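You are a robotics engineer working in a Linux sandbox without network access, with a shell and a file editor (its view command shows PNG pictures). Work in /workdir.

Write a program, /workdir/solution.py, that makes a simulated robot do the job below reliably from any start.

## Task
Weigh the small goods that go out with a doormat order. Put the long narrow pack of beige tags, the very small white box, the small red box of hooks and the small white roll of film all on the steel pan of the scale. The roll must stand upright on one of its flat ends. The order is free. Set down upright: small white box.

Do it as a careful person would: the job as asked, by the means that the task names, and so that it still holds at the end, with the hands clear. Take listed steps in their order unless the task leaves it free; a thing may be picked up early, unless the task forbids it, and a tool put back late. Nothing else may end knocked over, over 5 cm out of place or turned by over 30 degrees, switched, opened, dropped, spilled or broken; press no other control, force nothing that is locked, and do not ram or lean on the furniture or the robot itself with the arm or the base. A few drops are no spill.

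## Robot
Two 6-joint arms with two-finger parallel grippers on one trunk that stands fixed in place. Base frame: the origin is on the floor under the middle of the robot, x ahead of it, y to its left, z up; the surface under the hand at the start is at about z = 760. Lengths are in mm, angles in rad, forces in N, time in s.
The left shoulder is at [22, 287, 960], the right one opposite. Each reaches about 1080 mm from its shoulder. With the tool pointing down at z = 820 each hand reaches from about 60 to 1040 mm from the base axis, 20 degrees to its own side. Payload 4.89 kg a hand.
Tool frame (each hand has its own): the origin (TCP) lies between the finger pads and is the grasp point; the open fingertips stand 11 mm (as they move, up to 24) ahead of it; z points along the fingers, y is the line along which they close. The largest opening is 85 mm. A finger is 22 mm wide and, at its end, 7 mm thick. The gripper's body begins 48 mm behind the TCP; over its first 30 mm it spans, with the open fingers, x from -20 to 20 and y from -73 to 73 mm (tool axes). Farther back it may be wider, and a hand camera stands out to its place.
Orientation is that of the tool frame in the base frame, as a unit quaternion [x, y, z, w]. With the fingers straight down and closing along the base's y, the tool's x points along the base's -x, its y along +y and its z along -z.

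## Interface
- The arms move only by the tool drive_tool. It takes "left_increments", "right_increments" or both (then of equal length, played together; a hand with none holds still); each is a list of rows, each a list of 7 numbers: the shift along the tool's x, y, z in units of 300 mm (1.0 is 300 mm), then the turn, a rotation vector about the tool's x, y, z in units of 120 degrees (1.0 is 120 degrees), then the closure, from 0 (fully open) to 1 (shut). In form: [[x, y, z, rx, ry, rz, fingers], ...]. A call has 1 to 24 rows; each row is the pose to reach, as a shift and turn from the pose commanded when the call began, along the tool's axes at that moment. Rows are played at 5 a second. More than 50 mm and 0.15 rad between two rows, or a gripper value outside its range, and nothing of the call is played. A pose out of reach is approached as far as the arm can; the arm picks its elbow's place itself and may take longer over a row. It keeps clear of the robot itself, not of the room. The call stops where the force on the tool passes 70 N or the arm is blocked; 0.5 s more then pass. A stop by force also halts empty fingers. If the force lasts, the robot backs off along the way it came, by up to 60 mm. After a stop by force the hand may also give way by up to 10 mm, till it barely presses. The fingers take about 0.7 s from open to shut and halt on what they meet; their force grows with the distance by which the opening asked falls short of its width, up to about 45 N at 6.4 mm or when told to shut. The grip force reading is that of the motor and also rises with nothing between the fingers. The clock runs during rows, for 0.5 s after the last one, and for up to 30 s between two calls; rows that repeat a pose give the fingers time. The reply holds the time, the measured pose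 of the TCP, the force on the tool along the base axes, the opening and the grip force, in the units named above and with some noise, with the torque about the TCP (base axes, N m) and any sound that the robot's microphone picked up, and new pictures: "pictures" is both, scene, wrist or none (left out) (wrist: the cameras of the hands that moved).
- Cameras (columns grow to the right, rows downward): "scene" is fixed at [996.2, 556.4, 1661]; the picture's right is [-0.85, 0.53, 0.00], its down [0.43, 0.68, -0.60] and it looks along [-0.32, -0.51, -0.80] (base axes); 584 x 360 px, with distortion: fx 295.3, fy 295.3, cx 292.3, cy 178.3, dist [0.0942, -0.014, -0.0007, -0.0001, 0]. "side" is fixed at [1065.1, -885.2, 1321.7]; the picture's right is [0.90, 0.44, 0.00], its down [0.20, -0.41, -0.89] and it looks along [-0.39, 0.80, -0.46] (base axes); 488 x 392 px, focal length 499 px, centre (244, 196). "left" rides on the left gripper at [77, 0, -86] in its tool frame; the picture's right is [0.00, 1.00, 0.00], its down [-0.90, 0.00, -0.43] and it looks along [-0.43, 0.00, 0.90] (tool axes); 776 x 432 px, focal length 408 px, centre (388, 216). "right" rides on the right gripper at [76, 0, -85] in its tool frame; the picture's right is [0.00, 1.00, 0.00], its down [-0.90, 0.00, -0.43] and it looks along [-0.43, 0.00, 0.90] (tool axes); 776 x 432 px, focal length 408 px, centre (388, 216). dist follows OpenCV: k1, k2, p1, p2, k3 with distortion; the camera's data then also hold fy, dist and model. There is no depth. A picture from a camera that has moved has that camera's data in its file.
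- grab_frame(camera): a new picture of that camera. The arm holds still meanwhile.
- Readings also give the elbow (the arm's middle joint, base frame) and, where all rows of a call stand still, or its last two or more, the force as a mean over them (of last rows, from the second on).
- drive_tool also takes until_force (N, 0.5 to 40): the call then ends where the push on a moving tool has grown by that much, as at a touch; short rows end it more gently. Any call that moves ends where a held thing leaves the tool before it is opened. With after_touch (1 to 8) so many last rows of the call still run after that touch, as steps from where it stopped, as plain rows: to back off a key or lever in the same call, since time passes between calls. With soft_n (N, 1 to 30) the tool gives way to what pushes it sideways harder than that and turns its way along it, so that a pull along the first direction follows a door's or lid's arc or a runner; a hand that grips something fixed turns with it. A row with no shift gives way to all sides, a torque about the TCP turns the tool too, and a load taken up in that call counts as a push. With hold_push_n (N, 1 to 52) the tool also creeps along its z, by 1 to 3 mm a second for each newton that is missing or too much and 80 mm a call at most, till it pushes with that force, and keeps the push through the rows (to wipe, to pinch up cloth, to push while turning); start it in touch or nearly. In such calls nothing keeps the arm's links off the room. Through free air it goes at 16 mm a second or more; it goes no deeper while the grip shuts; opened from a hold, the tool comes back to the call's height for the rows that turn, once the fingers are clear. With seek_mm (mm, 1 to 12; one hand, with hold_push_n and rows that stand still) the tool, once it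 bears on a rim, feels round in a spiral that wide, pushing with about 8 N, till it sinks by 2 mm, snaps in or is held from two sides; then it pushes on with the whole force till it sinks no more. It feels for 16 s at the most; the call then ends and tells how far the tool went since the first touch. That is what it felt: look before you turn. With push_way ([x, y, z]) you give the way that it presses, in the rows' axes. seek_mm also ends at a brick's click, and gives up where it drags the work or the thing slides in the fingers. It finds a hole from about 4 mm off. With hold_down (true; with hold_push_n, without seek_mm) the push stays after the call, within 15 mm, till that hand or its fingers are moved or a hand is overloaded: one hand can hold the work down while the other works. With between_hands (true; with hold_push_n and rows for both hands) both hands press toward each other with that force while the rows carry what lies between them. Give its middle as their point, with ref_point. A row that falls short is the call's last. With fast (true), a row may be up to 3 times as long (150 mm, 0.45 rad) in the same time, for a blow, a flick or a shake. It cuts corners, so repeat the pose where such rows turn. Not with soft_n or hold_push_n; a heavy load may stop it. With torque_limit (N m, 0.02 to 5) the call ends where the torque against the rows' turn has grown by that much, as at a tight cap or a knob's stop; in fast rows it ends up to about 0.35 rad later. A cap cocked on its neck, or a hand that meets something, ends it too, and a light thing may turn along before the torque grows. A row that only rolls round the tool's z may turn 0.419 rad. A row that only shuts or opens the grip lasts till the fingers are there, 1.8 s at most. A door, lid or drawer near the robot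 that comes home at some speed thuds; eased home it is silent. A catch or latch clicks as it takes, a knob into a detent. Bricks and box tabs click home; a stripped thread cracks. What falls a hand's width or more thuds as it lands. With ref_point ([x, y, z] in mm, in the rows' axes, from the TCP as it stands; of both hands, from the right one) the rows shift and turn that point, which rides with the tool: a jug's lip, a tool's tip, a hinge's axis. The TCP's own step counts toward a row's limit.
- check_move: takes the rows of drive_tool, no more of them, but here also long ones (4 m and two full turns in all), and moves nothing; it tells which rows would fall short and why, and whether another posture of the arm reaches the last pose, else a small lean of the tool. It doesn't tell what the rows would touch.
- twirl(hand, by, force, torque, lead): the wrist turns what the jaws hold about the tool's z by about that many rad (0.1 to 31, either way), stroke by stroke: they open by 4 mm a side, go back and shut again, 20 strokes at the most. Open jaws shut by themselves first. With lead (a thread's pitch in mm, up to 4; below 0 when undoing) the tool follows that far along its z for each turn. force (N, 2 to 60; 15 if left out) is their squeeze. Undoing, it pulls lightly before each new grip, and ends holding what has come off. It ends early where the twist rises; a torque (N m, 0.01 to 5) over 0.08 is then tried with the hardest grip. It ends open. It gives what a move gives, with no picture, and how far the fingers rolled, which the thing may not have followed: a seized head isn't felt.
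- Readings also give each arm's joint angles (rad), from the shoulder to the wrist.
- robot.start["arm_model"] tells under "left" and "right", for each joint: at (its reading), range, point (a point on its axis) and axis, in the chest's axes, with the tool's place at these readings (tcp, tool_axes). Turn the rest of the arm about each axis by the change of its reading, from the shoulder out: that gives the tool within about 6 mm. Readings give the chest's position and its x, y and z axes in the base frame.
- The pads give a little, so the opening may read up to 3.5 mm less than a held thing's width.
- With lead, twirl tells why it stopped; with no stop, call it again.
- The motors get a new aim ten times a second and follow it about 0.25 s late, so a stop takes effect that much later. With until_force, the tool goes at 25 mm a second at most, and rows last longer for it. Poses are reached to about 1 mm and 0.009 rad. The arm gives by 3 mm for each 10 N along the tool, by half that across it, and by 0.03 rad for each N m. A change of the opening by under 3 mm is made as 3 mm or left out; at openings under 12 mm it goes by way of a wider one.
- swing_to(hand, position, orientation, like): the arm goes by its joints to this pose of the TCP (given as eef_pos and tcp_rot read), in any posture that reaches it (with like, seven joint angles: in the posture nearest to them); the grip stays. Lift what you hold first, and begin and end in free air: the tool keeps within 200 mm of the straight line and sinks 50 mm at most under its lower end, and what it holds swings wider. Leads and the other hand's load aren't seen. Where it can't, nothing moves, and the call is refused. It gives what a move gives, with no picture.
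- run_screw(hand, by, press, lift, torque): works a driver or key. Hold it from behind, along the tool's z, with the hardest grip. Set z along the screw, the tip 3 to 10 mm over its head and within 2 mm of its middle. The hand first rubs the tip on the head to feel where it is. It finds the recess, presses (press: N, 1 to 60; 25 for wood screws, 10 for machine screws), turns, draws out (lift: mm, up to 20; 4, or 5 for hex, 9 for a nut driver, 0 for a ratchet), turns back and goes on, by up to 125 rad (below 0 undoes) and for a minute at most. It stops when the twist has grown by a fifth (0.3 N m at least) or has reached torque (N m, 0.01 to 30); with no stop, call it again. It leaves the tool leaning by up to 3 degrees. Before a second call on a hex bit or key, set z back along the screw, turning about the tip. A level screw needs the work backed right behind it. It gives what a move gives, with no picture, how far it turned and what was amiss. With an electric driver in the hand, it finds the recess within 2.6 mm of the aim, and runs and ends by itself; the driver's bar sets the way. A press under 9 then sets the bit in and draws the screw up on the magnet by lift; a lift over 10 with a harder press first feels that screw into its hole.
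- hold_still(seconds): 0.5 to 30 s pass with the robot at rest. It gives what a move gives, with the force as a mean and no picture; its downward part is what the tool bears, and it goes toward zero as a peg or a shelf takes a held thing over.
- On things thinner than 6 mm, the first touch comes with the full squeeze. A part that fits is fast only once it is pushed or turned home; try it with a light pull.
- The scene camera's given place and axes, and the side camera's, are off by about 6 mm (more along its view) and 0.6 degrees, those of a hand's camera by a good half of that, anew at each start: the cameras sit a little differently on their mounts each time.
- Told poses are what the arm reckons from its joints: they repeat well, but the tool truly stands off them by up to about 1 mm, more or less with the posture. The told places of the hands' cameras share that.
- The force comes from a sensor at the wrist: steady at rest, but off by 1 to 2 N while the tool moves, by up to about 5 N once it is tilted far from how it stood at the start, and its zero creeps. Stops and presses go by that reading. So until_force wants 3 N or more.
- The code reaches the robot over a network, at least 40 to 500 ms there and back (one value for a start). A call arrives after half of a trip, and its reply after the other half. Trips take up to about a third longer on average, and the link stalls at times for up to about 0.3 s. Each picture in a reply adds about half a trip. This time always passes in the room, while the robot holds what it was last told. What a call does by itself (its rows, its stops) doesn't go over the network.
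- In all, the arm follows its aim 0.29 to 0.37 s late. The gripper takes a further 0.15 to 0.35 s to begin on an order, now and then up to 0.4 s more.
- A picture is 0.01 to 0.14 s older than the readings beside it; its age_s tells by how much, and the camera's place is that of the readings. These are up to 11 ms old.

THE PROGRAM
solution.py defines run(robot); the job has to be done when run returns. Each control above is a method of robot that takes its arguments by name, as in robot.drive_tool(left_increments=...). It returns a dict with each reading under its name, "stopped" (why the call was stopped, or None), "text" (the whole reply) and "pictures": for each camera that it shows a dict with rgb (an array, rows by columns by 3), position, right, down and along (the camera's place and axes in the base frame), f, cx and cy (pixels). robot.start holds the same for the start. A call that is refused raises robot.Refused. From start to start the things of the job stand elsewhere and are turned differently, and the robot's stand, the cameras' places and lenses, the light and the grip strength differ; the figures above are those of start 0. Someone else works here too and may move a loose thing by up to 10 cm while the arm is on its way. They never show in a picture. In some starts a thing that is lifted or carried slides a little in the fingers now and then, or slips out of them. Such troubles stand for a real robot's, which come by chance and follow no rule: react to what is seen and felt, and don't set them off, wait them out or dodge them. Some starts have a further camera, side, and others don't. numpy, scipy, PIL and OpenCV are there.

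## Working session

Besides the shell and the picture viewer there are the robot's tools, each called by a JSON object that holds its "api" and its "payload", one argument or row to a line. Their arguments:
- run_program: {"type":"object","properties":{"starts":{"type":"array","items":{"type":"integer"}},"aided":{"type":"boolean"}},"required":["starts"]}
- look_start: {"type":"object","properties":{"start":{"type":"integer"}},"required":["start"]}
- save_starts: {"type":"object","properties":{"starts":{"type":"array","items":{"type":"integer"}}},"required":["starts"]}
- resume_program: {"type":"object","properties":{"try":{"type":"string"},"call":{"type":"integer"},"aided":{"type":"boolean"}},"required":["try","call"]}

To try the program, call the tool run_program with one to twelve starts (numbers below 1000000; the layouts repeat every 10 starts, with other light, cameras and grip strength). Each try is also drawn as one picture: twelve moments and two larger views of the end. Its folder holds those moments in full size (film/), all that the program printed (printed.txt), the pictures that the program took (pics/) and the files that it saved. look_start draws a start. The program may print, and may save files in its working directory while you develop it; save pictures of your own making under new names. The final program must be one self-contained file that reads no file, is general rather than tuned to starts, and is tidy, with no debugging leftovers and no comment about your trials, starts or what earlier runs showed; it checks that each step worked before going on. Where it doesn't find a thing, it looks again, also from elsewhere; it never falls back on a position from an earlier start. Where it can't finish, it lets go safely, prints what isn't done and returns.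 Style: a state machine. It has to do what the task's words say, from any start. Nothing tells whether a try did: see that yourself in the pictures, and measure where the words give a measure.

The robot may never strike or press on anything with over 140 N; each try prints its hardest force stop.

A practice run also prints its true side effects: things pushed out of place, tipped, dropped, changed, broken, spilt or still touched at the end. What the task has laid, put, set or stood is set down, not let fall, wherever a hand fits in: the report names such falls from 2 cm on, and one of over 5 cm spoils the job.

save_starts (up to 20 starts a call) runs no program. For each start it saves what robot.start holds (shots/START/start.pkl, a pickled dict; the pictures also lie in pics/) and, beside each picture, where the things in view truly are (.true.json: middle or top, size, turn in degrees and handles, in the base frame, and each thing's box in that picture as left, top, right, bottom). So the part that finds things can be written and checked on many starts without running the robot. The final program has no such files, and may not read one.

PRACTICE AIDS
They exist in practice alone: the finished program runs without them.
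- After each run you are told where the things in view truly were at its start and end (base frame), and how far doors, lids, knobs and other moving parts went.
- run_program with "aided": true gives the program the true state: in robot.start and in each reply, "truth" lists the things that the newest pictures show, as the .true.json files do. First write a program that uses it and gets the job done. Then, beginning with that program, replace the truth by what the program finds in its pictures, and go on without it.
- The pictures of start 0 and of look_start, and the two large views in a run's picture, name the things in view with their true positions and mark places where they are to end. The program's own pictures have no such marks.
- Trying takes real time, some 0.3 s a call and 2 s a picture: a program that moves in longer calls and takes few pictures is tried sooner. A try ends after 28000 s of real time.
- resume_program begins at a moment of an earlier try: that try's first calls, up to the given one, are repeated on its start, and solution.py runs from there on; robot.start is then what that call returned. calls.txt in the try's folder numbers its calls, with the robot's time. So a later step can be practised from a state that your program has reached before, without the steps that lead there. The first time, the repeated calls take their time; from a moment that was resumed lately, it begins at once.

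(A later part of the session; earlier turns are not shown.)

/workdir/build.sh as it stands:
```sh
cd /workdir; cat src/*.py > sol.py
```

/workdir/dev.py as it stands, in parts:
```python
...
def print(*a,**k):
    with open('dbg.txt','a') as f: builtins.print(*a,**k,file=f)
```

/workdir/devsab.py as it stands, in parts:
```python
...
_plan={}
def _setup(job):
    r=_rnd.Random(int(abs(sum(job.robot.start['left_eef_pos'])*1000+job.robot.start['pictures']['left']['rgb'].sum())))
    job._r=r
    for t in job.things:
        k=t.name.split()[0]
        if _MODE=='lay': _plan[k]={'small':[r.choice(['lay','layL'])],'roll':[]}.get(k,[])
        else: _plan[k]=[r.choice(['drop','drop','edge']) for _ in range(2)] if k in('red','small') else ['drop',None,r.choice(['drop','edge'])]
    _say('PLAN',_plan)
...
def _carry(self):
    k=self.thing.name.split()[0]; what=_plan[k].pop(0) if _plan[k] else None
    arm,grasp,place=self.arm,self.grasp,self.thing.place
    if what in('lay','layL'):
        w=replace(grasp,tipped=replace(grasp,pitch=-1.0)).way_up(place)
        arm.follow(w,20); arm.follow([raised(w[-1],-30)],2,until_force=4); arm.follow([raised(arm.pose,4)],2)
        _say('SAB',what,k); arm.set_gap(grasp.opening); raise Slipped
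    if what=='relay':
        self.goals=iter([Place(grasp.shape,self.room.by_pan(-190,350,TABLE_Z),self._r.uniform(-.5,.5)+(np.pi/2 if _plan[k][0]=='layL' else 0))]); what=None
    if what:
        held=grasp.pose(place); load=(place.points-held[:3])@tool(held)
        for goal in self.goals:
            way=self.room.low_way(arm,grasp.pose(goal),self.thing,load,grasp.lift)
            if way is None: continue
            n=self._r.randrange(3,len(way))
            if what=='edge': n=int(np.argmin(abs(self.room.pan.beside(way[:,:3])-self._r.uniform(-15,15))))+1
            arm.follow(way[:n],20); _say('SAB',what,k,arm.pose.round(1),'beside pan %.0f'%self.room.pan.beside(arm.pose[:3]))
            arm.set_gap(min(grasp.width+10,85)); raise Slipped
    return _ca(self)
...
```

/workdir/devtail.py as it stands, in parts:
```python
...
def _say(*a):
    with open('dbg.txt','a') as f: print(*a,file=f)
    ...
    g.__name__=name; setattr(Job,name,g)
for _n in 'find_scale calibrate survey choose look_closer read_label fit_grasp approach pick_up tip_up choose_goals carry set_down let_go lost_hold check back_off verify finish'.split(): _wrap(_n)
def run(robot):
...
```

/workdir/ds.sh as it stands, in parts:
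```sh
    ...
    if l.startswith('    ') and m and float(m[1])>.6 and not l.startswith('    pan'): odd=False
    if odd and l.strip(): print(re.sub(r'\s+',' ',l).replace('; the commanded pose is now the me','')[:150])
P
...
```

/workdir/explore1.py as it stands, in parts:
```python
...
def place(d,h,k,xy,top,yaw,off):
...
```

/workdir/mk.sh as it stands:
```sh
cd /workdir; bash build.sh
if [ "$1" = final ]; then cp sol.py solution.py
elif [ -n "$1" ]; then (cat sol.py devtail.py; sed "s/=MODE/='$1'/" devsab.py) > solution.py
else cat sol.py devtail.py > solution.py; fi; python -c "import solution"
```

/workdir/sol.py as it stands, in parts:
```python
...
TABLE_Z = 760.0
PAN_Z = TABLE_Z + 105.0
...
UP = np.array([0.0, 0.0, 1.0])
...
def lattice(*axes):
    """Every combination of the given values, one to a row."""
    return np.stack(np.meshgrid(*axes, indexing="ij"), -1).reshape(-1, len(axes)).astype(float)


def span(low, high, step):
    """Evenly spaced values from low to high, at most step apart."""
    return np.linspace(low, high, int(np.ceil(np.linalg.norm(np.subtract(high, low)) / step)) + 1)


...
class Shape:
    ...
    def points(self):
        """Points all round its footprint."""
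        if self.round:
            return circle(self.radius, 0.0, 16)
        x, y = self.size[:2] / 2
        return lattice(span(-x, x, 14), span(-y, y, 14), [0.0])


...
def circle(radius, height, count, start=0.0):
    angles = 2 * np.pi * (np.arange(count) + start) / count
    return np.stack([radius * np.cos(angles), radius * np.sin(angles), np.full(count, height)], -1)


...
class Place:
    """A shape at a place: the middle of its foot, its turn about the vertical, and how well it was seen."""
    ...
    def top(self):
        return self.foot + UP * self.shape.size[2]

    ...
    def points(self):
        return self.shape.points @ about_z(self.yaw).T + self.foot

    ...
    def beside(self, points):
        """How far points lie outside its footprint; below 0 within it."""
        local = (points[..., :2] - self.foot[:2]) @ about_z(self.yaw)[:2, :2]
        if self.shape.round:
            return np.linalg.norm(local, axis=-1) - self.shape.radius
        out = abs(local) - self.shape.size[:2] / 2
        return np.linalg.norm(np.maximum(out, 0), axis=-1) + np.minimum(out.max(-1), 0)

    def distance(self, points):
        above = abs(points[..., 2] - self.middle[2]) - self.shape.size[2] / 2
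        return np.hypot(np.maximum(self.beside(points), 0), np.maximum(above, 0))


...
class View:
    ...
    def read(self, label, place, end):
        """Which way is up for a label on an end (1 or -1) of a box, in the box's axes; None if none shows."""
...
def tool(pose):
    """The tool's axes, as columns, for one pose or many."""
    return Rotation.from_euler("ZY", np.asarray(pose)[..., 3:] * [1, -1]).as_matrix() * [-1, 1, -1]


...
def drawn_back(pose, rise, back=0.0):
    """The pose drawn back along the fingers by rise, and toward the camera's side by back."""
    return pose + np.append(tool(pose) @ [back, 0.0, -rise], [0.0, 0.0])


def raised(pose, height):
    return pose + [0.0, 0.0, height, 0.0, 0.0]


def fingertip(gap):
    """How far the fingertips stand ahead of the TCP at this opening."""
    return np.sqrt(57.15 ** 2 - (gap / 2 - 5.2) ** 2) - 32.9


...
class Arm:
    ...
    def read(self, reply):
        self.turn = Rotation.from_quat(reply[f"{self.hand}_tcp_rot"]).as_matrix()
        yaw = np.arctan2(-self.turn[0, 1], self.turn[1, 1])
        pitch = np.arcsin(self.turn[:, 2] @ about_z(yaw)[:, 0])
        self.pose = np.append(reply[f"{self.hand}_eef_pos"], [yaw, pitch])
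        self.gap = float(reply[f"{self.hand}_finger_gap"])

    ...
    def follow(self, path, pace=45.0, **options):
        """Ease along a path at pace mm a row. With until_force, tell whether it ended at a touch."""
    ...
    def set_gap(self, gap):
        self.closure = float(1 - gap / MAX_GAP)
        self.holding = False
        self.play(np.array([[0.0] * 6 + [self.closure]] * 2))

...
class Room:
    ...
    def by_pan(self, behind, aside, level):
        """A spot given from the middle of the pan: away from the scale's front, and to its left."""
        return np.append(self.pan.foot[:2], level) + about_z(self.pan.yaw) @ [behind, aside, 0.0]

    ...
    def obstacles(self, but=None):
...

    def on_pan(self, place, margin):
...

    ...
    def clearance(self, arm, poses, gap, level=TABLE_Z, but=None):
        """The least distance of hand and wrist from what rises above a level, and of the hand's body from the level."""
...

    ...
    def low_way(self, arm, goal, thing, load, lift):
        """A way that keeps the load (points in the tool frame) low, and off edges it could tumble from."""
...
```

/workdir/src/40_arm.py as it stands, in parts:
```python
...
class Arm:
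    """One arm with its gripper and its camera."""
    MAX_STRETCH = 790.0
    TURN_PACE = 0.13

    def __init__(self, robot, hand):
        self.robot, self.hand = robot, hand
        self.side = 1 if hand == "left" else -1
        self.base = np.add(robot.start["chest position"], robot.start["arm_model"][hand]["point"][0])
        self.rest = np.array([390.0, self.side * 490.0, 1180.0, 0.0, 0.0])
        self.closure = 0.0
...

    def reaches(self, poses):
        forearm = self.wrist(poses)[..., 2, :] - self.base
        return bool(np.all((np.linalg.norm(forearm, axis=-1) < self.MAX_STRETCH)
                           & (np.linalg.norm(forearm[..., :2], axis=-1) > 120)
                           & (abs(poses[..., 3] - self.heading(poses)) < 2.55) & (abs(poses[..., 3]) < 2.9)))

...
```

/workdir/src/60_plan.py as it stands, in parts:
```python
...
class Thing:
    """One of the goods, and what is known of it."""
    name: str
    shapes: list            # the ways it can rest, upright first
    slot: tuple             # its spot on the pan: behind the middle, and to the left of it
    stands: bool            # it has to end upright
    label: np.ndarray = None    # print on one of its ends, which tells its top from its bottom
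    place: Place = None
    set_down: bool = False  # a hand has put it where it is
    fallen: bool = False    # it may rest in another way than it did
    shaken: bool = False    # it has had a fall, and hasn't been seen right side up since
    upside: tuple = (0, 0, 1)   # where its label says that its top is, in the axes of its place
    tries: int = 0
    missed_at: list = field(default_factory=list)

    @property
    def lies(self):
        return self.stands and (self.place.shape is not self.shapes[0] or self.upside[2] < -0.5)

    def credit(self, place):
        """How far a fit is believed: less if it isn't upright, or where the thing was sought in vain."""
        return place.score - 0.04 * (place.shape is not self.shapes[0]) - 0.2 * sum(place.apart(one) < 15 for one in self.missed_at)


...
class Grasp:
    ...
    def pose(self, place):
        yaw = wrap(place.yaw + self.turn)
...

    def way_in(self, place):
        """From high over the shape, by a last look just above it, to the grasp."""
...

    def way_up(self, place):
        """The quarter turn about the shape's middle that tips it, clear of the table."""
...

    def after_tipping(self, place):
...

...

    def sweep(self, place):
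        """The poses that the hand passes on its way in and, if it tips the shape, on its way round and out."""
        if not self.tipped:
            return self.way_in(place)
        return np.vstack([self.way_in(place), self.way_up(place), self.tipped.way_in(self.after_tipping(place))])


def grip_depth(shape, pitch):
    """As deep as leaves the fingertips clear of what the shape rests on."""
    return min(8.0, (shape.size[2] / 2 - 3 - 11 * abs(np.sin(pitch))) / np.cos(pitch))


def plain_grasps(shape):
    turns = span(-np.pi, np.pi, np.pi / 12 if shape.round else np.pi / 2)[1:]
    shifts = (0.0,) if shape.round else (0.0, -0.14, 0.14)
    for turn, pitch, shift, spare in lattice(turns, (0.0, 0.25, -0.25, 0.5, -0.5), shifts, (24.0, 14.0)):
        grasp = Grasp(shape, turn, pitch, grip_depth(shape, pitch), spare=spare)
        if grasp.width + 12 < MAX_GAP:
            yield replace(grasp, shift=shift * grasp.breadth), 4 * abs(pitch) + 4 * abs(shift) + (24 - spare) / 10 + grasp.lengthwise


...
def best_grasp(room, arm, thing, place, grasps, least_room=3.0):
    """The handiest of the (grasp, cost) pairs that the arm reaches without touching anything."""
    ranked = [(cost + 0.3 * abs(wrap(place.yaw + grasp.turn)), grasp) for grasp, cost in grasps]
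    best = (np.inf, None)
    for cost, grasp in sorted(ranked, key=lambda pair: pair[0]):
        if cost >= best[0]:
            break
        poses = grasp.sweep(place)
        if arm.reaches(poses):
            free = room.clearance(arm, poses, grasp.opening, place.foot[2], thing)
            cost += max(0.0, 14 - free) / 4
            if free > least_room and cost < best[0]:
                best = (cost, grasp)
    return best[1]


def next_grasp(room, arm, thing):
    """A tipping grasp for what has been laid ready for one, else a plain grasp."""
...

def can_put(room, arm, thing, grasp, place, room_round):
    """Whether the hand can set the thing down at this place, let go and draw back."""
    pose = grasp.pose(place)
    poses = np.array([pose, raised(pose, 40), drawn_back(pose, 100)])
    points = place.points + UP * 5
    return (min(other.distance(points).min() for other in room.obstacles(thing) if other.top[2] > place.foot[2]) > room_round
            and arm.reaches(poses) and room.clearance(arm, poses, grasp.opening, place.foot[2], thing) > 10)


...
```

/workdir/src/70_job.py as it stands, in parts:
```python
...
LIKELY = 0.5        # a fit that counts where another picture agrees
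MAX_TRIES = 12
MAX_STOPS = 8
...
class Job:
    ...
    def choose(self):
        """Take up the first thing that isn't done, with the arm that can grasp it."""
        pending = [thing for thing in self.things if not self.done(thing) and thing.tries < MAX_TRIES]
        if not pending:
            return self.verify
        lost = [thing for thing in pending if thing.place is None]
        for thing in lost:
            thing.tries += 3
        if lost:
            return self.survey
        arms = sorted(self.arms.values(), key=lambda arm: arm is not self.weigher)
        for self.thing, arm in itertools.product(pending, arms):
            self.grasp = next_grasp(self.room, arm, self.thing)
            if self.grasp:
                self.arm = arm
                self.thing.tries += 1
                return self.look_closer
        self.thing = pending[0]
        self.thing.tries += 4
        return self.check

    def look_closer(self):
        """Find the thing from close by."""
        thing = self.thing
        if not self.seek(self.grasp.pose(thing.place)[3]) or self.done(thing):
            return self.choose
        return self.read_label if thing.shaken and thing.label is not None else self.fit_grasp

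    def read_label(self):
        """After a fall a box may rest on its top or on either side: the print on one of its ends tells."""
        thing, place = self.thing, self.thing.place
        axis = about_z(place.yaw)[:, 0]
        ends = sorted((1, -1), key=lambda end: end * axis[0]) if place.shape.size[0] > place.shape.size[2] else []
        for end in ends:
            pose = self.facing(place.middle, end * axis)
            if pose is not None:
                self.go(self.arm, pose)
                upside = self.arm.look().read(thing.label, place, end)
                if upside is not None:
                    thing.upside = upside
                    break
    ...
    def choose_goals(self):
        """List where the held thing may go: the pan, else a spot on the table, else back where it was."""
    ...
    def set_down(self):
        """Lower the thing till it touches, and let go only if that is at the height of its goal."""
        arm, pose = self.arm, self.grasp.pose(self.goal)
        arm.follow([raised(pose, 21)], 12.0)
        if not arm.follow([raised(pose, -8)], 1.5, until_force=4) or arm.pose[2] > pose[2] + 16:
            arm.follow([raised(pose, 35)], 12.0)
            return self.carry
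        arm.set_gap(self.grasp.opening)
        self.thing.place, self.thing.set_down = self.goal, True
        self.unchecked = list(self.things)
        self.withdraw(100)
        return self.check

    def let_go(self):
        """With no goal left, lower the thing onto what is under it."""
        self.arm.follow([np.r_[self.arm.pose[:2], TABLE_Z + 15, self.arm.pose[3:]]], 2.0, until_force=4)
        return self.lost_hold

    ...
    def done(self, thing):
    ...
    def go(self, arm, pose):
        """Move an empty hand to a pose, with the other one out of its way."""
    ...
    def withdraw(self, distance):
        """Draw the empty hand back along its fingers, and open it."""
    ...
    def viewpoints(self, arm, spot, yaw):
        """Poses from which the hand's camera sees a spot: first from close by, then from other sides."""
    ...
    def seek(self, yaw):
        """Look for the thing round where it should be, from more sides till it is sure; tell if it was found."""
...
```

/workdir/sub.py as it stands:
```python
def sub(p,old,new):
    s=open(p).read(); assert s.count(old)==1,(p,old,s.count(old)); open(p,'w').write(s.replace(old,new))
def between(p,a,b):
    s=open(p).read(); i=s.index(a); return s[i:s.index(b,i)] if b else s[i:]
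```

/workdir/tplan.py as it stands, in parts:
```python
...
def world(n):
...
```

```bash
cd /workdir && sed -n '/SAB drop pack/,$p' runs/015_start1/dbg.txt | grep -v "changed by as\|set_down>\|choose_goals\|^    " | sed 's/  */ /g' | cut -c1-130 | head -12; for r in runs/015_start{1,7,9,16}; do echo == $r; grep -A3 -E "SAB" $r/dbg.txt | grep -E "SAB|check>|RAISED" | sed 's/  */ /g; s/ #[0-9]* / /' | cut -c1-110 | paste - - | cut -c1-190; grep -E "RAISED Stuck|survey>|None" $r/dbg.txt | cut -c1-100; done
```

```text
SAB drop pack [881.3 138.2 885.5 -0. 0. ] beside pan 437
 874.1 #313 p70 lost_hold>check (0s) 
 881.1 #317 p72 check>choose (4s) pack 165x26x16 [880 140 760] y-2 s0.66 err [ 0 -1 -4] tilt 2
 881.1 #317 p72 choose>check (0s) 
 889.9 #321 p74 check>choose (4s) pack 165x26x16 [883 141 760] y-1 s0.83 err [ 3 0 -4] tilt 2
 889.9 #321 p74 choose>check (0s) 
 898.9 #325 p76 check>choose (4s) pack 165x26x16 [874 142 760] y-1 s0.59 err [-6 1 -4] tilt 2
 898.9 #325 p76 choose>check (0s) 
 908.2 #329 p78 check>choose (4s) pack 165x26x16 [880 140 760] y-1 s0.66 err [ 0 -1 -4] tilt 2
 908.2 #329 p78 choose>verify (0s) 
 918.4 #332 p79 verify>finish (1s) 
 922.7 #333 p79 finish>None (0s) 
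== runs/015_start1
SAB drop red [ 670. -536.8 916.1 -0. 0. ] beside pan -73	 115.6 p15 check>choose (2s) red 70x45x24 [ 670 -537 865] y-1 s0.93 err [-1 0 0] tilt 0
SAB drop red [ 657.6 -559.9 915.2 -0. -0. ] beside pan -50	 145.2 p18 check>choose (2s) red 70x45x24 [ 658 -560 865] y-3 s0.97 err [-1 0 0] tilt 0
SAB drop small [ 7.371e+02 -2.369e+02 8.543e+02 3.000e-01 0.000e+00] beside pan 58	 211.6 p24 check>choose (3s) small 40x21x26 [ 739 -237 760] y26 s0.86 err [1 0 0] tilt 0
SAB drop small [ 7.385e+02 -2.569e+02 8.982e+02 -1.100e+00 2.000e-01] beside pan 38	 256.5 p28 check>choose (3s) small 40x21x26 [ 746 -253 760] y14 s0.84 err [0 1 0] tilt 0
SAB drop roll [857.7 109.8 857.8 -0. -0. ] beside pan 406	 347.4 p35 check>choose (2s) roll 58x58x62 [851 101 760] y0 s0.99 err [-1 0 -1] tilt 1
SAB drop pack [881.3 138.2 885.5 -0. 0. ] beside pan 437	 881.1 p72 check>choose (4s) pack 165x26x16 [880 140 760] y-2 s0.66 err [ 0 -1 -4] tilt 2
  48.5 #27 p12 survey>choose (34s) pan 226x315x10 [ 709 -452  855] y-0 s0.00
PLAN {'red': ['drop', 'drop'], 'small': ['drop', 'drop'], 'roll': ['drop', None, 'edge'], 'pack': ['
 922.7 #333 p79 finish>None (0s) 
== runs/015_start7
SAB drop red [ 6.452e+02 -2.193e+02 9.155e+02 -2.000e-01 0.000e+00] beside pan 24	 123.2 p14 check>choose (2s) red 70x45x24 [ 673 -153 760] y19 s0.93 err [-1 0 0] tilt 180
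SAB edge red [ 6.387e+02 -2.313e+02 9.151e+02 1.000e-01 0.000e+00] beside pan 12	 160.0 p17 check>choose (2s) red 70x45x24 [ 637 -201 760] y-4 s0.93 err [-1 -1 0] tilt 0
SAB edge small [ 6.061e+02 -2.419e+02 9.197e+02 1.000e-01 0.000e+00] beside pan 1	 297.1 p30 check>choose (13s) small 40x26x21 [ 605 -244 865] y3 s0.60 err [ 0 -2 -2] tilt 0
SAB drop small [ 622.2 -296.2 920.3 0. -0. ] beside pan -53	 378.5 p37 check>choose (5s) small 40x21x26 [ 622 -297 865] y2 s0.81 err [-2 -1 0] tilt 0
SAB drop roll [641.1 -29.6 858.2 0. -0. ] beside pan 214	 480.6 p44 check>choose (2s) roll 58x58x62 [638 -45 760] y0 s0.87 err [-1 1 -1] tilt 0
SAB drop pack [844.6 116.6 820.2 -0. 0. ] beside pan 367	 577.9 p50 check>choose (2s) pack 165x26x16 [845 119 760] y-1 s0.88 err [ 0 1 -2] tilt 1
  53.9 #25 p11 survey>choose (34s) pan 226x315x10 [ 658 -401  855] y0 s0.00
PLAN {'red': ['drop', 'edge'], 'small': ['edge', 'drop'], 'roll': ['drop', None, 'drop'], 'pack': ['
 653.4 #224 p55 finish>None (0s) 
== runs/015_start9
SAB drop red [ 7.117e+02 -3.690e+02 9.160e+02 -1.000e-01 0.000e+00] beside pan -73	 116.9 p14 check>choose (3s) red 70x45x24 [ 711 -371 865] y-8 s0.97 err [ 0 -1 0] tilt 0
SAB edge red [ 667.6 -552.7 914.7 -0. 0. ] beside pan -58	 152.2 p17 check>choose (2s) red 70x45x24 [ 668 -553 865] y-2 s0.99 err [0 0 0] tilt 0
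SAB drop small [ 6.842e+02 -3.236e+02 9.205e+02 -7.000e-01 3.000e-01] beside pan -28	 225.4 p23 check>choose (3s) small 40x21x26 [ 693 -332 865] y-38 s0.86 err [ 0 -1 0] tilt 0
SAB edge small [ 6.930e+02 -3.314e+02 9.204e+02 -7.000e-01 0.000e+00] beside pan -36	 275.1 p28 check>choose (3s) small 40x21x26 [ 691 -330 865] y-41 s0.85 err [-1 1 0] tilt 0
SAB drop roll [874.6 199.2 845.9 -0. 0. ] beside pan 499	 378.0 p36 check>choose (2s) roll 58x58x62 [874 194 760] y0 s0.99 err [-1 0 -1] tilt 0
SAB drop roll [ 616.3 -123.5 857.7 0. -0. ] beside pan 171	 467.2 p42 check>choose (2s) roll 58x58x62 [ 608 -137 760] y0 s0.91 err [ 1 -1 0] tilt 0
SAB drop pack [ 6.698e+02 -3.120e+01 8.204e+02 3.000e-01 0.000e+00] beside pan 264	 560.8 p48 check>choose (3s) pack 165x26x16 [669 -28 760] y19 s0.98 err [-1 0 0] tilt 0
  50.0 #25 p11 survey>choose (34s) pan 226x315x10 [ 709 -453  855] y-1 s0.00
PLAN {'red': ['drop', 'edge'], 'small': ['drop', 'edge'], 'roll': ['drop', None, 'drop'], 'pack': ['
 620.1 #231 p52 finish>None (0s) 
== runs/015_start16
SAB edge red [ 5.410e+02 -1.991e+02 9.154e+02 -2.000e-01 -0.000e+00] beside pan -4	 118.7 p14 check>choose (3s) red 70x45x24 [ 540 -199 865] y-12 s0.99 err [-2 0 0] tilt 0
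SAB edge red [ 5.404e+02 -1.997e+02 9.151e+02 -2.000e-01 -0.000e+00] beside pan -5	 153.3 p17 check>choose (2s) red 70x45x24 [ 541 -201 865] y-12 s0.96 err [-2 -1 0] tilt 0
SAB edge small [ 6.149e+02 -2.044e+02 9.208e+02 4.000e-01 -0.000e+00] beside pan -10	 228.9 p23 check>choose (3s) small 40x21x26 [ 615 -205 865] y21 s0.77 err [-1 -1 0] tilt 0
SAB drop small [ 6.297e+02 -3.618e+02 9.202e+02 1.000e-01 0.000e+00] beside pan -89	 271.4 p27 check>choose (3s) small 40x21x26 [ 631 -363 865] y8 s0.81 err [-1 -1 0] tilt 0
SAB drop roll [768.4 286.6 857.6 -0. 0. ] beside pan 482	 362.1 p34 check>choose (2s) roll 58x58x62 [768 295 760] y0 s0.97 err [-1 2 -1] tilt 0
SAB edge roll [490.9 6.4 844.8 0. -0. ] beside pan 202	 441.8 p40 check>choose (2s) roll 58x58x62 [491 9 760] y0 s0.90 err [-1 2 0] tilt 0
SAB drop pack [556.9 44.9 820.5 -0. 0. ] beside pan 240	 642.0 p55 check>choose (3s) pack 165x26x16 [557 49 760] y0 s0.96 err [-1 2 0] tilt 0
  52.8 #25 p11 survey>choose (35s) pan 226x315x10 [ 605 -352  855] y1 s0.00
PLAN {'red': ['edge', 'edge'], 'small': ['edge', 'drop'], 'roll': ['drop', None, 'edge'], 'pack': ['
 700.3 #266 p59 finish>None (0s) 
```

```bash
cd /workdir && awk '$1>265 && $1<380' runs/015_start7/dbg.txt | grep -v "changed by as\|set_down>\|^    " | sed 's/  */ /g' | cut -c1-140; echo; awk '$1>440 && $1<640' runs/015_start16/dbg.txt | grep -v "changed by as\|set_down>\|^    " | sed 's/  */ /g' | cut -c1-140
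```

```text
 280.0 #100 p27 lost_hold>check (0s) 
 297.1 #106 p30 check>choose (13s) small 40x26x21 [ 605 -244 865] y3 s0.60 err [ 0 -2 -2] tilt 0
 326.6 #112 p33 look_closer>read_label (19s) 
 344.1 #116 p35 read_label>fit_grasp (2s) upside [0. 0. 1.]
 344.1 #116 p35 fit_grasp>approach (0s) small 40x26x21 [ 604 -244 865] y3 s0.60 err [-1 -2 -2] tilt 0 | right yaw 3 p 0.00 w 26 sh 0 op 50
 355.4 #120 p36 approach>pick_up (1s) small 40x26x21 [ 604 -244 865] y3 s0.60 err [-1 -2 -2] tilt 0
 364.1 #123 p36 pick_up>choose_goals (0s) gap 20.8
 376.6 #128 p36 lost_hold>check (0s) 
 378.5 #130 p37 check>choose (5s) small 40x21x26 [ 622 -297 865] y2 s0.81 err [-2 -1 0] tilt 0

 441.8 #169 p40 check>choose (2s) roll 58x58x62 [491 9 760] y0 s0.90 err [-1 2 0] tilt 0
 452.8 #172 p41 fit_grasp>approach (0s) roll 58x58x62 [490 6 760] y0 s0.90 err [-2 -1 0] tilt 0 | right yaw 0 p 0.00 w 58 sh 0 op 82
 459.0 #175 p42 approach>pick_up (1s) roll 58x58x62 [489 6 760] y0 s0.90 err [-3 -1 0] tilt 0
 468.8 #178 p42 pick_up>choose_goals (0s) gap 57.2
 473.7 #179 p42 carry RAISED Slipped()
 479.9 #182 p42 lost_hold>check (0s) 
 481.8 #184 p43 check>choose (2s) roll 58x58x62 [488 -21 760] y0 s0.88 err [-2 1 0] tilt 0
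 486.6 #186 p44 fit_grasp>approach (0s) roll 58x58x62 [489 -22 760] y0 s0.94 err [-1 0 0] tilt 0 | right yaw 0 p 0.00 w 58 sh 0 op 82
 493.1 #189 p45 approach>pick_up (1s) roll 58x58x62 [488 -22 760] y0 s0.94 err [-2 0 0] tilt 0
 502.8 #192 p45 pick_up>choose_goals (0s) gap 56.8
 507.3 #193 p45 carry RAISED Slipped()
 514.2 #196 p45 lost_hold>check (0s) 
 516.1 #198 p46 check>choose (2s) roll 58x58x62 [497 -15 760] y0 s0.86 err [-3 0 0] tilt 0
 520.8 #200 p47 fit_grasp>approach (0s) roll 58x58x62 [498 -15 760] y0 s0.90 err [-2 0 0] tilt 0 | right yaw 0 p 0.00 w 58 sh 0 op 82
 526.8 #203 p48 approach>pick_up (1s) roll 58x58x62 [498 -15 760] y0 s0.90 err [-2 0 0] tilt 0
 536.6 #206 p48 pick_up>choose_goals (0s) gap 57.2
 540.8 #207 p48 carry RAISED Slipped()
 547.6 #210 p48 lost_hold>check (0s) 
 549.5 #212 p49 check>choose (2s) roll 58x58x62 [497 -16 760] y0 s0.89 err [-2 1 0] tilt 0
 554.1 #214 p50 fit_grasp>approach (0s) roll 58x58x62 [497 -17 760] y0 s0.91 err [-2 0 0] tilt 0 | right yaw 0 p 0.00 w 58 sh 0 op 82
 559.9 #217 p51 approach>pick_up (1s) roll 58x58x62 [498 -17 760] y0 s0.91 err [-1 0 0] tilt 0
 569.5 #220 p51 pick_up>choose_goals (0s) gap 56.5
 579.4 #222 p51 carry>set_down (2s) to 58x58x62 [ 565 -342 865] y1 s0.00
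 593.9 #229 p52 check>choose (1s) roll 58x58x62 [ 564 -342 865] y0 s0.97 err [-2 0 0] tilt 0
 602.5 #232 p53 fit_grasp>approach (0s) pack 165x26x16 [792 370 760] y-3 s0.91 err [ 0 2 -1] tilt 1 | left yaw -3 p 0.00 w 26 sh 0 op 50
 608.9 #235 p54 approach>pick_up (1s) pack 165x26x16 [791 369 760] y-3 s0.91 err [-1 1 -1] tilt 1
 617.2 #238 p54 pick_up>choose_goals (0s) gap 25.5
```

```bash
cd /workdir && python - <<'E'
from sub import *
p='src/60_plan.py'
sub(p,between(p,"    def sweep(self, place):","def grip_depth"),'''    def sweep(self, place):
        """The poses that the hand passes on its way in, and then as it lifts the shape or tips it."""
        if self.tipped:
            return np.vstack([self.way_in(place), self.way_up(place), self.tipped.way_in(self.after_tipping(place))])
        return np.vstack([self.way_in(place), raised(self.pose(place), self.lift + 30)])


''')
sub(p,"    tries: int = 0\n","    balked: Arm = None      # an arm that has found no way to move it from where it is\n    tries: int = 0\n")
p='src/70_job.py'
sub(p,'''        arms = sorted(self.arms.values(), key=lambda arm: arm is not self.weigher)
        for self.thing, arm in itertools.product(pending, arms):
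            self.grasp = next_grasp(self.room, arm, self.thing)
            if self.grasp:
                self.arm = arm
                self.thing.tries += 1
                return self.look_closer
''','''        for thing in pending:
            for arm in sorted(self.arms.values(), key=lambda one: (one is thing.balked, one is not self.weigher)):
                grasp = next_grasp(self.room, arm, thing)
                if grasp:
                    self.thing, self.arm, self.grasp = thing, arm, grasp
                    thing.tries += 1
                    return self.look_closer
''')
sub(p,"self.thing.place, self.thing.set_down = self.goal, True","self.thing.place, self.thing.set_down, self.thing.balked = self.goal, True, None")
sub(p,'''        """With no goal left, lower the thing onto what is under it."""
''','''        """With no goal left, lower the thing onto what is under it."""
        self.thing.balked = self.arm
''')
sub(p,"MAX_TRIES = 12","MAX_TRIES = 16")
E
cat > tsweep.py <<'E'
from tplan import *
rng=np.random.default_rng(int(sys.argv[1]));bad=0;N=0
t00=time.time()
while time.time()-t00<float(sys.argv[2]):
    n=int(rng.integers(10));J=world(n);R=J.room;k=int(rng.integers(4));t=J.things[k]
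    for j,o in enumerate(J.things[:k]): o.place=Place(o.shapes[0],R.by_pan(*o.slot,PAN_Z),R.pan.yaw);o.set_down=True
    base=t.place.foot.copy();mode=rng.integers(3) if k>1 else 0
    if mode==1: base=R.by_pan(-110 if k==2 else -150,370,760)
    a=rng.uniform(0,7);r=rng.uniform(60,100)
    if mode==2: base=R.by_pan(rng.uniform(60,180),rng.uniform(400,600),760);r=0
    t.place=Place(t.shapes[0],base+[r*np.cos(a),r*np.sin(a),0],t.place.yaw*(mode!=1)+rng.uniform(-.4,.4))
    gap=min(o.distance(t.place.points+UP*5).min() for o in R.obstacles(t))
    if gap<6: continue
    N+=1;start=(t.name[:5],n,(t.place.foot-R.pan.foot+[710,-350,0])[:2].round(),round(np.degrees(t.place.yaw)),'gap %.0f'%gap);msg=None
    for _ in range(3):
        for arm in J.arms.values():
            g=next_grasp(R,arm,t)
            if g: break
        if not g: msg='NO GRASP';break
        if not list(J.viewpoints(arm,t.place.top,g.pose(t.place)[3])): msg='NO VIEW';break
        arm.pose=g.pose(t.place);arm.gap=g.width;J.arm=arm;J.thing=t;J.grasp=g
        J.choose_goals();load=(t.place.points-arm.pose[:3])@tool(arm.pose);way=None
        for goal in J.goals:
            way=R.low_way(arm,g.pose(goal),t,load,g.lift)
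            if way is not None: break
        if way is None or goal is t.place: msg='NO WAY '+arm.hand+' p%.2f'%g.pitch;break
        t.place=goal;t.set_down=True
        if J.done(t): break
    else: msg='NOT DONE'
    if msg: bad+=1;print(msg,*start,flush=True)
print(bad,'of',N)
E
bash build.sh; (python tsweep.py 1 500 > s1.out 2>&1 &); sleep 2; python tsweep.py 2 500 > s2.out 2>&1; sleep 10; cat s1.out s2.out
```

```text
NO GRASP pack  2 [774. 136.] 5 gap 16
1 of 106
NO GRASP small 9 [ 729. -159.] 139 gap 10
NO WAY right p0.00 pack  6 [874. 144.] 11 gap 25
2 of 114
```

```bash
cd /workdir && python - <<'E'
from sub import *
p='src/40_arm.py'
sub(p,"MAX_STRETCH = 790.0","MAX_STRETCH = 800.0")
sub(p,"    def reaches(self, poses):\n","    def reaches(self, poses, spare=0.0):\n")
sub(p,"< self.MAX_STRETCH)","< self.MAX_STRETCH - spare)")
p='src/60_plan.py'
sub(p,"        if arm.reaches(poses):\n            free","        if arm.reaches(poses, 20.0):\n            free")
sub(p,"(0.0, -0.14, 0.14)","(0.0, -0.14, 0.14, -0.28, 0.28)")
sub(p,"(0.0, 0.25, -0.25, 0.5, -0.5)","(0.0, 0.25, -0.25, 0.5, -0.5, 0.65, -0.75, -0.95)")
E
cat > tnear.py <<'E'
from tplan import *
rng=np.random.default_rng(1)
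for k in(0,1,2,3):
  out=[]
  for gap in(3,8,15,25):
    ok=0;P=[]
    for i in range(16):
        J=world(int(rng.integers(10)));R=J.room;t=J.things[k]
        for o in J.things:
            if o is not t: o.place=None
        pl=Place(t.shapes[0],R.by_pan(rng.uniform(-160,100),300,760),rng.uniform(0,np.pi)*(k!=2))
        pl.foot[1]-=pl.points[:,1].min()-(R.pan.foot[1]+160+gap);t.place=pl
        g=next_grasp(R,J.weigher,t) or next_grasp(R,J.arms['left'],t);ok+=g is not None
        if not g: P.append(int(np.degrees(pl.yaw)))
    out.append((gap,ok,P))
  print(t.name,out,flush=True)
E
time python tnear.py
```

```text
red box of hooks [(3, 16, []), (8, 16, []), (15, 16, []), (25, 16, [])]
small white box [(3, 13, [51, 37, 47]), (8, 15, [45]), (15, 15, [56]), (25, 16, [])]
roll of film [(3, 16, []), (8, 16, []), (15, 16, []), (25, 16, [])]
pack of tags [(3, 14, [15, 15]), (8, 14, [178, 12]), (15, 16, []), (25, 14, [6, 0])]
real	1m44.658s
user	1m42.996s
sys	0m0.503s
```

```bash
cd /workdir && python - <<'E'
from sub import *
p='src/60_plan.py'
sub(p,"def can_put(",'''def drag_way(room, arm, thing):
    """Where shut fingertips can press on the thing's top, and the shift that draws it clear of its neighbours."""
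    place = thing.place
    others = [other for other in room.obstacles(thing) if other.top[2] > place.foot[2]]
    shifts = [shift for shift in circle(60.0, 0.0, 12)
              if place.foot[2] == TABLE_Z or room.on_pan(replace(place, foot=place.foot + shift), 10)]
    shifts.sort(key=lambda shift: -min(other.beside(place.points + part * shift).min() for other in others for part in (0.3, 1.0)))
    best = (3.0, None, None)
    for shift, (yaw, pitch) in itertools.product(shifts[:1], lattice(span(-2.8, 2.8, 0.2), (0.0, 0.3, -0.3))):
        touch = drawn_back(np.append(place.top + UP * 11 * abs(np.sin(pitch)), [yaw, pitch]), fingertip(0.0))
        poses = np.array([raised(touch, 120), raised(touch, 40), touch, touch + np.append(shift, [0.0, 0.0])])
        if arm.reaches(poses, 20.0):
            merit = min(room.clearance(arm, poses, 0.0, place.foot[2], thing), 15.0) - abs(pitch) - 0.1 * abs(yaw)
            best = max(best, (merit, touch, shift), key=lambda one: one[0])
    return best[1:]


def can_put(''')
p='src/70_job.py'
sub(p,'''        self.thing = pending[0]
        self.thing.tries += 4
        return self.check
''','''        self.thing = pending[0]
        self.thing.tries += 3
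        self.arm = min(self.arms.values(), key=lambda arm: np.linalg.norm(arm.base - self.thing.place.foot))
        return self.drag_clear

    def drag_clear(self):
        """No grasp fits between the thing and its neighbours: draw it away from them with the shut fingertips."""
        arm, thing = self.arm, self.thing
        if not self.seek(0.0) or self.done(thing) or next_grasp(self.room, arm, thing):
            return self.choose
        touch, shift = drag_way(self.room, arm, thing)
        if touch is None:
            return self.choose
        self.go(arm, raised(touch, 120))
        arm.set_gap(0.0)
        arm.follow([raised(touch, 20)], 15.0)
        if arm.follow([raised(touch, -8)], 1.5, until_force=3):
            arm.follow([arm.pose + np.append(shift, [0.0, 0.0])], 6.0, hold_push_n=5, push_way=(-UP @ arm.turn).tolist())
            thing.place = replace(thing.place, foot=thing.place.foot + shift)
        thing.set_down, thing.fallen = False, True
        self.withdraw(120)
        return self.check
''')
sub('devtail.py',"look_closer read_label","drag_clear look_closer read_label")
s=open('devsab.py').read()
s=s.replace("        else: _plan[k]=[r.choice","        elif _MODE=='near': _plan[k]={'small':['near'],'pack':[None,'near']}.get(k,[])\n        else: _plan[k]=[r.choice")
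s=s.replace("    if what=='relay':","""    if what=='near':
        pl=Place(grasp.shape,self.room.by_pan(-40,300,760),self._r.choice([.8,-.8])*(k=='small')-grasp.turn)
        pl.foot[1]-=pl.points[:,1].min()-(self.room.pan.foot[1]+160+self._r.uniform(3,9))
        P=grasp.pose(pl); h=next(h for h in range(0,150,5) if self.room.clearance(arm,raised(P,h),grasp.width+10,760,self.thing)>5)
        arm.follow([raised(arm.pose,140),raised(P,140),raised(P,h)],20); _say('SAB near',k,h)
        arm.set_gap(grasp.width+10); raise Slipped
    if what=='relay':""")
open('devsab.py','w').write(s)
E
bash mk.sh near
```

```text
(no output)
```

{"api": "run_program", "payload": {
  "starts": [1,7,4],
  "aided": true
}}

```text
start 1: the program ran to its end; ended at 621 s after 205 calls; force stops 0; side effects: tag pack was dropped, not set down; picture: runs/016_start1/film.png
truly, at the start (base frame, mm): white film roll middle [892.0, 198.0, 792.0], turned -176.0 degrees; parcel scale pan top [710.0, -450.0, 865.0], turned -90.0 degrees; pack of kraft tags middle [892.0, 268.0, 769.0], turned -92.0 degrees; small white box middle [756.0, -28.0, 773.0], turned -27.0 degrees; red box of hooks middle [589.0, -213.0, 772.0], turned 135.0 degrees; parcel scale tare button middle [546.0, -510.0, 824.0], slid to -0.0 (shut 0.0, open 2.0); black divider board middle [672.0, 197.0, 835.0], turned -111.0 degrees; amber parcel tape middle [518.0, 129.0, 782.0], turned -90.0 degrees; yellow parcel tape middle [536.0, 234.0, 784.0], turned -90.0 degrees; parcel scale middle [690.0, -450.0, 970.0], turned -90.0 degrees; mat grip pack middle [661.0, 146.0, 776.0], turned -93.0 degrees; mat grip pack middle [671.0, 190.0, 776.0], turned -93.0 degrees; mat grip pack middle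 [663.0, 101.0, 776.0], turned -93.0 degrees; black grip box middle [697.0, 167.0, 797.0], turned -93.0 degrees; mat grip pack middle [669.0, 145.0, 768.0], turned -93.0 degrees; mat grip pack middle [659.0, 101.0, 768.0], turned -93.0 degrees
truly, at the end (base frame, mm): white film roll middle [671.0, -443.0, 896.0], turned -177.0 degrees; parcel scale pan top [710.0, -450.0, 865.0], turned -90.0 degrees; pack of kraft tags middle [676.0, -177.0, 768.0], turned -86.0 degrees; small white box middle [730.0, -493.0, 878.0], turned 0.0 degrees; red box of hooks middle [671.0, -553.0, 877.0], turned 180.0 degrees; parcel scale tare button middle [546.0, -510.0, 824.0], slid to -0.0 (shut 0.0, open 2.0)
truly, parts that move: parcel scale tare button slides from 0 (shut) to 2 (open) mm: -0 at the start, -0 to -0 on the way, -0 at the end; stapler arm turns from 0 (shut) to 9 (open) degrees: -0 at the start, -0 to -0 on the way, -0 at the end
Not done: pack of tags.

start 7: the program ran to its end; ended at 691 s after 209 calls; force stops 0; side effects: none; picture: runs/016_start7/film.png
truly, at the start (base frame, mm): white film roll middle [828.0, 265.0, 792.0], turned -90.0 degrees; parcel scale pan top [660.0, -400.0, 865.0], turned -90.0 degrees; pack of kraft tags middle [842.0, 317.0, 769.0], turned -93.0 degrees; small white box middle [540.0, -25.0, 773.0], turned -43.0 degrees; red box of hooks middle [718.0, -151.0, 772.0], turned 62.0 degrees; parcel scale middle [640.0, -400.0, 970.0], turned -90.0 degrees; parcel scale tare button middle [496.0, -460.0, 824.0], slid to -0.0 (shut 0.0, open 2.0); black divider board middle [622.0, 247.0, 835.0], turned -112.0 degrees; mat grip pack middle [613.0, 151.0, 776.0], turned -93.0 degrees; amber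 parcel tape middle [468.0, 179.0, 782.0], turned -90.0 degrees; mat grip pack middle [609.0, 151.0, 768.0], turned -93.0 degrees; mat grip pack middle [611.0, 196.0, 776.0], turned -93.0 degrees; mat grip pack middle [619.0, 195.0, 768.0], turned -93.0 degrees; black grip box middle [647.0, 217.0, 797.0], turned -93.0 degrees; mat grip pack middle [621.0, 240.0, 776.0], turned -93.0 degrees; mat grip pack middle [617.0, 240.0, 768.0], turned -93.0 degrees
truly, at the end (base frame, mm): white film roll middle [608.0, -381.0, 896.0], turned -89.0 degrees; parcel scale pan top [660.0, -400.0, 865.0], turned -90.0 degrees; pack of kraft tags middle [658.0, -291.0, 873.0], turned -90.0 degrees; small white box middle [658.0, -430.0, 878.0], turned 0.0 degrees; red box of hooks middle [618.0, -501.0, 877.0], turned -180.0 degrees; parcel scale tare button middle [496.0, -460.0, 824.0], slid to -0.0 (shut 0.0, open 2.0); parcel scale middle [640.0, -400.0, 970.0], turned -90.0 degrees
truly, parts that move: parcel scale tare button slides from 0 (shut) to 2 (open) mm: -0 at the start, -0 to -0 on the way, -0 at the end; stapler arm turns from 0 (shut) to 9 (open) degrees: -0 at the start, -0 to -0 on the way, -0 at the end
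All four things are on the pan.

start 4: the program ran to its end; ended at 573 s after 205 calls; force stops 0; side effects: none; picture: runs/016_start4/film.png
truly, at the start (base frame, mm): white film roll middle [878.0, 265.0, 792.0], turned -90.0 degrees; parcel scale pan top [710.0, -400.0, 865.0], turned -90.0 degrees; pack of kraft tags middle [892.0, 317.0, 769.0], turned -93.0 degrees; small white box middle [697.0, -123.0, 773.0], turned 55.0 degrees; red box of hooks middle [482.0, -153.0, 772.0], turned -29.0 degrees; parcel scale middle [690.0, -400.0, 970.0], turned -90.0 degrees; parcel scale tare button middle [546.0, -460.0, 824.0], slid to -0.0 (shut 0.0, open 2.0); white ballpoint pen middle [583.0, 341.0, 766.0], turned -93.0 degrees; yellow parcel tape middle [536.0, 284.0, 784.0], turned -90.0 degrees
truly, at the end (base frame, mm): white film roll middle [671.0, -391.0, 896.0], turned -90.0 degrees; parcel scale pan top [710.0, -400.0, 865.0], turned -90.0 degrees; pack of kraft tags middle [711.0, -292.0, 873.0], turned -90.0 degrees; small white box middle [753.0, -452.0, 878.0], turned 90.0 degrees; red box of hooks middle [671.0, -501.0, 877.0], turned 0.0 degrees; parcel scale tare button middle [546.0, -460.0, 824.0], slid to -0.0 (shut 0.0, open 2.0)
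truly, parts that move: parcel scale tare button slides from 0 (shut) to 2 (open) mm: -0 at the start, -0 to -0 on the way, -0 at the end; top drawer unit drawer slides from 0 (shut) to 455 (open) mm: 0 at the start, 0 to 0 on the way, 0 at the end; stapler arm turns from 0 (shut) to 9 (open) degrees: -0 at the start, -0 to -0 on the way, -0 at the end
All four things are on the pan.
```

```bash
cd /workdir; for r in runs/016*; do echo == $r; grep -A7 -E "SAB" $r/dbg.txt | grep -v "lost_hold\|^--" | sed 's/  */ /g; s/; the commanded pose is now the//; s/stopped in row//' | cut -c1-140; grep -E "RAISED Stuck|REFUSED|Trace" $r/dbg.txt | cut -c1-150; done
```

```text
== runs/016_start1
SAB near small 105
 172.2 #62 p19 check>choose (17s) small 40x21x26 [ 671 -265 760] y45 s0.81 err [ 0 -1 0] tilt 0
 200.8 #68 p22 look_closer>read_label (17s) 
 211.7 #70 p23 read_label>fit_grasp (1s) upside [0. 0. 1.]
 211.7 #70 p23 fit_grasp>approach (2s) small 40x21x26 [ 671 -265 760] y45 s0.81 err [ 0 -1 0] tilt 0 | right yaw 45 p -0.50 w 21 sh 11 op 35
 226.6 #75 p24 approach>pick_up (1s) small 40x21x26 [ 671 -265 760] y45 s0.81 err [ 0 -1 0] tilt 0
 233.8 #78 p24 pick_up>choose_goals (0s) gap 21.1
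SAB near pack 110
 446.9 #156 p37 check>choose (5s) pack 165x26x16 [ 671 -272 760] y-0 s0.97 err [-2 0 0] tilt 0
 446.9 #156 p37 choose>drag_clear (1s) 
 stop#162  18 (right hand): the force on the tool changed by as much as was asked; the [ 672. -264. 802.] 0.0 [-0.4, 0.3, 0.5]
 477.9 #163 p38 drag_clear RAISED Stuck('the hand fell short')
 479.9 #164 p38 back_off>choose (0s) 
 479.9 #164 p38 choose>drag_clear (1s) 
 477.9 #163 p38 drag_clear RAISED Stuck('the hand fell short')
 508.2 #171 p39 drag_clear RAISED Stuck('the hand fell short')
 539.1 #179 p40 drag_clear RAISED Stuck('the hand fell short')
== runs/016_start4
SAB near small 100
 148.5 #57 p17 check>choose (5s) small 40x21x26 [ 671 -211 760] y-56 s0.84 err [0 1 0] tilt 0
 156.3 #59 p18 look_closer>read_label (5s) 
 172.8 #64 p20 read_label>fit_grasp (2s) upside [0. 0. 1.]
 172.8 #64 p20 fit_grasp>approach (1s) small 40x21x26 [ 670 -210 760] y-55 s0.87 err [-1 2 0] tilt 0 | right yaw -55 p 0.50 w 21 sh -11 op 4
 185.2 #69 p21 approach>pick_up (1s) small 40x21x26 [ 670 -210 760] y-55 s0.87 err [-1 2 0] tilt 0
 192.4 #72 p21 pick_up>choose_goals (0s) gap 20.9
SAB near pack 110
 401.1 #151 p34 check>choose (5s) pack 165x26x16 [ 670 -226 760] y-2 s0.95 err [-1 0 0] tilt 0
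 401.1 #151 p34 choose>drag_clear (1s) 
 stop#157  19 (right hand): the force on the tool changed by as much as was asked; the [ 670. -218. 803.] 0.0 [0.1, 0.7, 1.8]
 432.0 #158 p35 drag_clear RAISED Stuck('the hand fell short')
 433.9 #159 p35 back_off>choose (0s) 
 433.9 #159 p35 choose>drag_clear (1s) 
 432.0 #158 p35 drag_clear RAISED Stuck('the hand fell short')
 461.8 #166 p36 drag_clear RAISED Stuck('the hand fell short')
 490.1 #174 p37 drag_clear RAISED Stuck('the hand fell short')
== runs/016_start7
SAB near small 100
 191.3 #61 p19 check>choose (17s) small 40x21x26 [ 615 -213 760] y41 s0.78 err [-1 -2 0] tilt 0
 220.9 #67 p22 look_closer>read_label (16s) 
 241.7 #72 p24 read_label>fit_grasp (2s) upside [0. 0. 1.]
 241.7 #72 p24 fit_grasp>approach (2s) small 40x21x26 [ 614 -212 760] y40 s0.78 err [-2 -1 0] tilt 0 | right yaw 40 p -0.75 w 21 sh 11 op 45
 241.7 #72 p24 approach RAISED Stuck('no way within reach')
 248.0 #73 p24 back_off>choose (0s) 
SAB near pack 110
 531.9 #163 p41 check>choose (5s) pack 165x26x16 [ 617 -220 760] y-0 s0.95 err [-1 -1 0] tilt 0
 531.9 #163 p41 choose>drag_clear (1s) 
 stop#169  19 (right hand): the force on the tool changed by as much as was asked; the [ 616. -212. 802.] 0.0 [1.0, 0.7, 0.9]
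 566.3 #170 p42 drag_clear RAISED Stuck('the hand fell short')
 568.5 #171 p42 back_off>choose (0s) 
 568.5 #171 p42 choose>drag_clear (1s) 
 241.7 #72 p24 approach RAISED Stuck('no way within reach')
 566.3 #170 p42 drag_clear RAISED Stuck('the hand fell short')
 598.3 #178 p43 drag_clear RAISED Stuck('the hand fell short')
```

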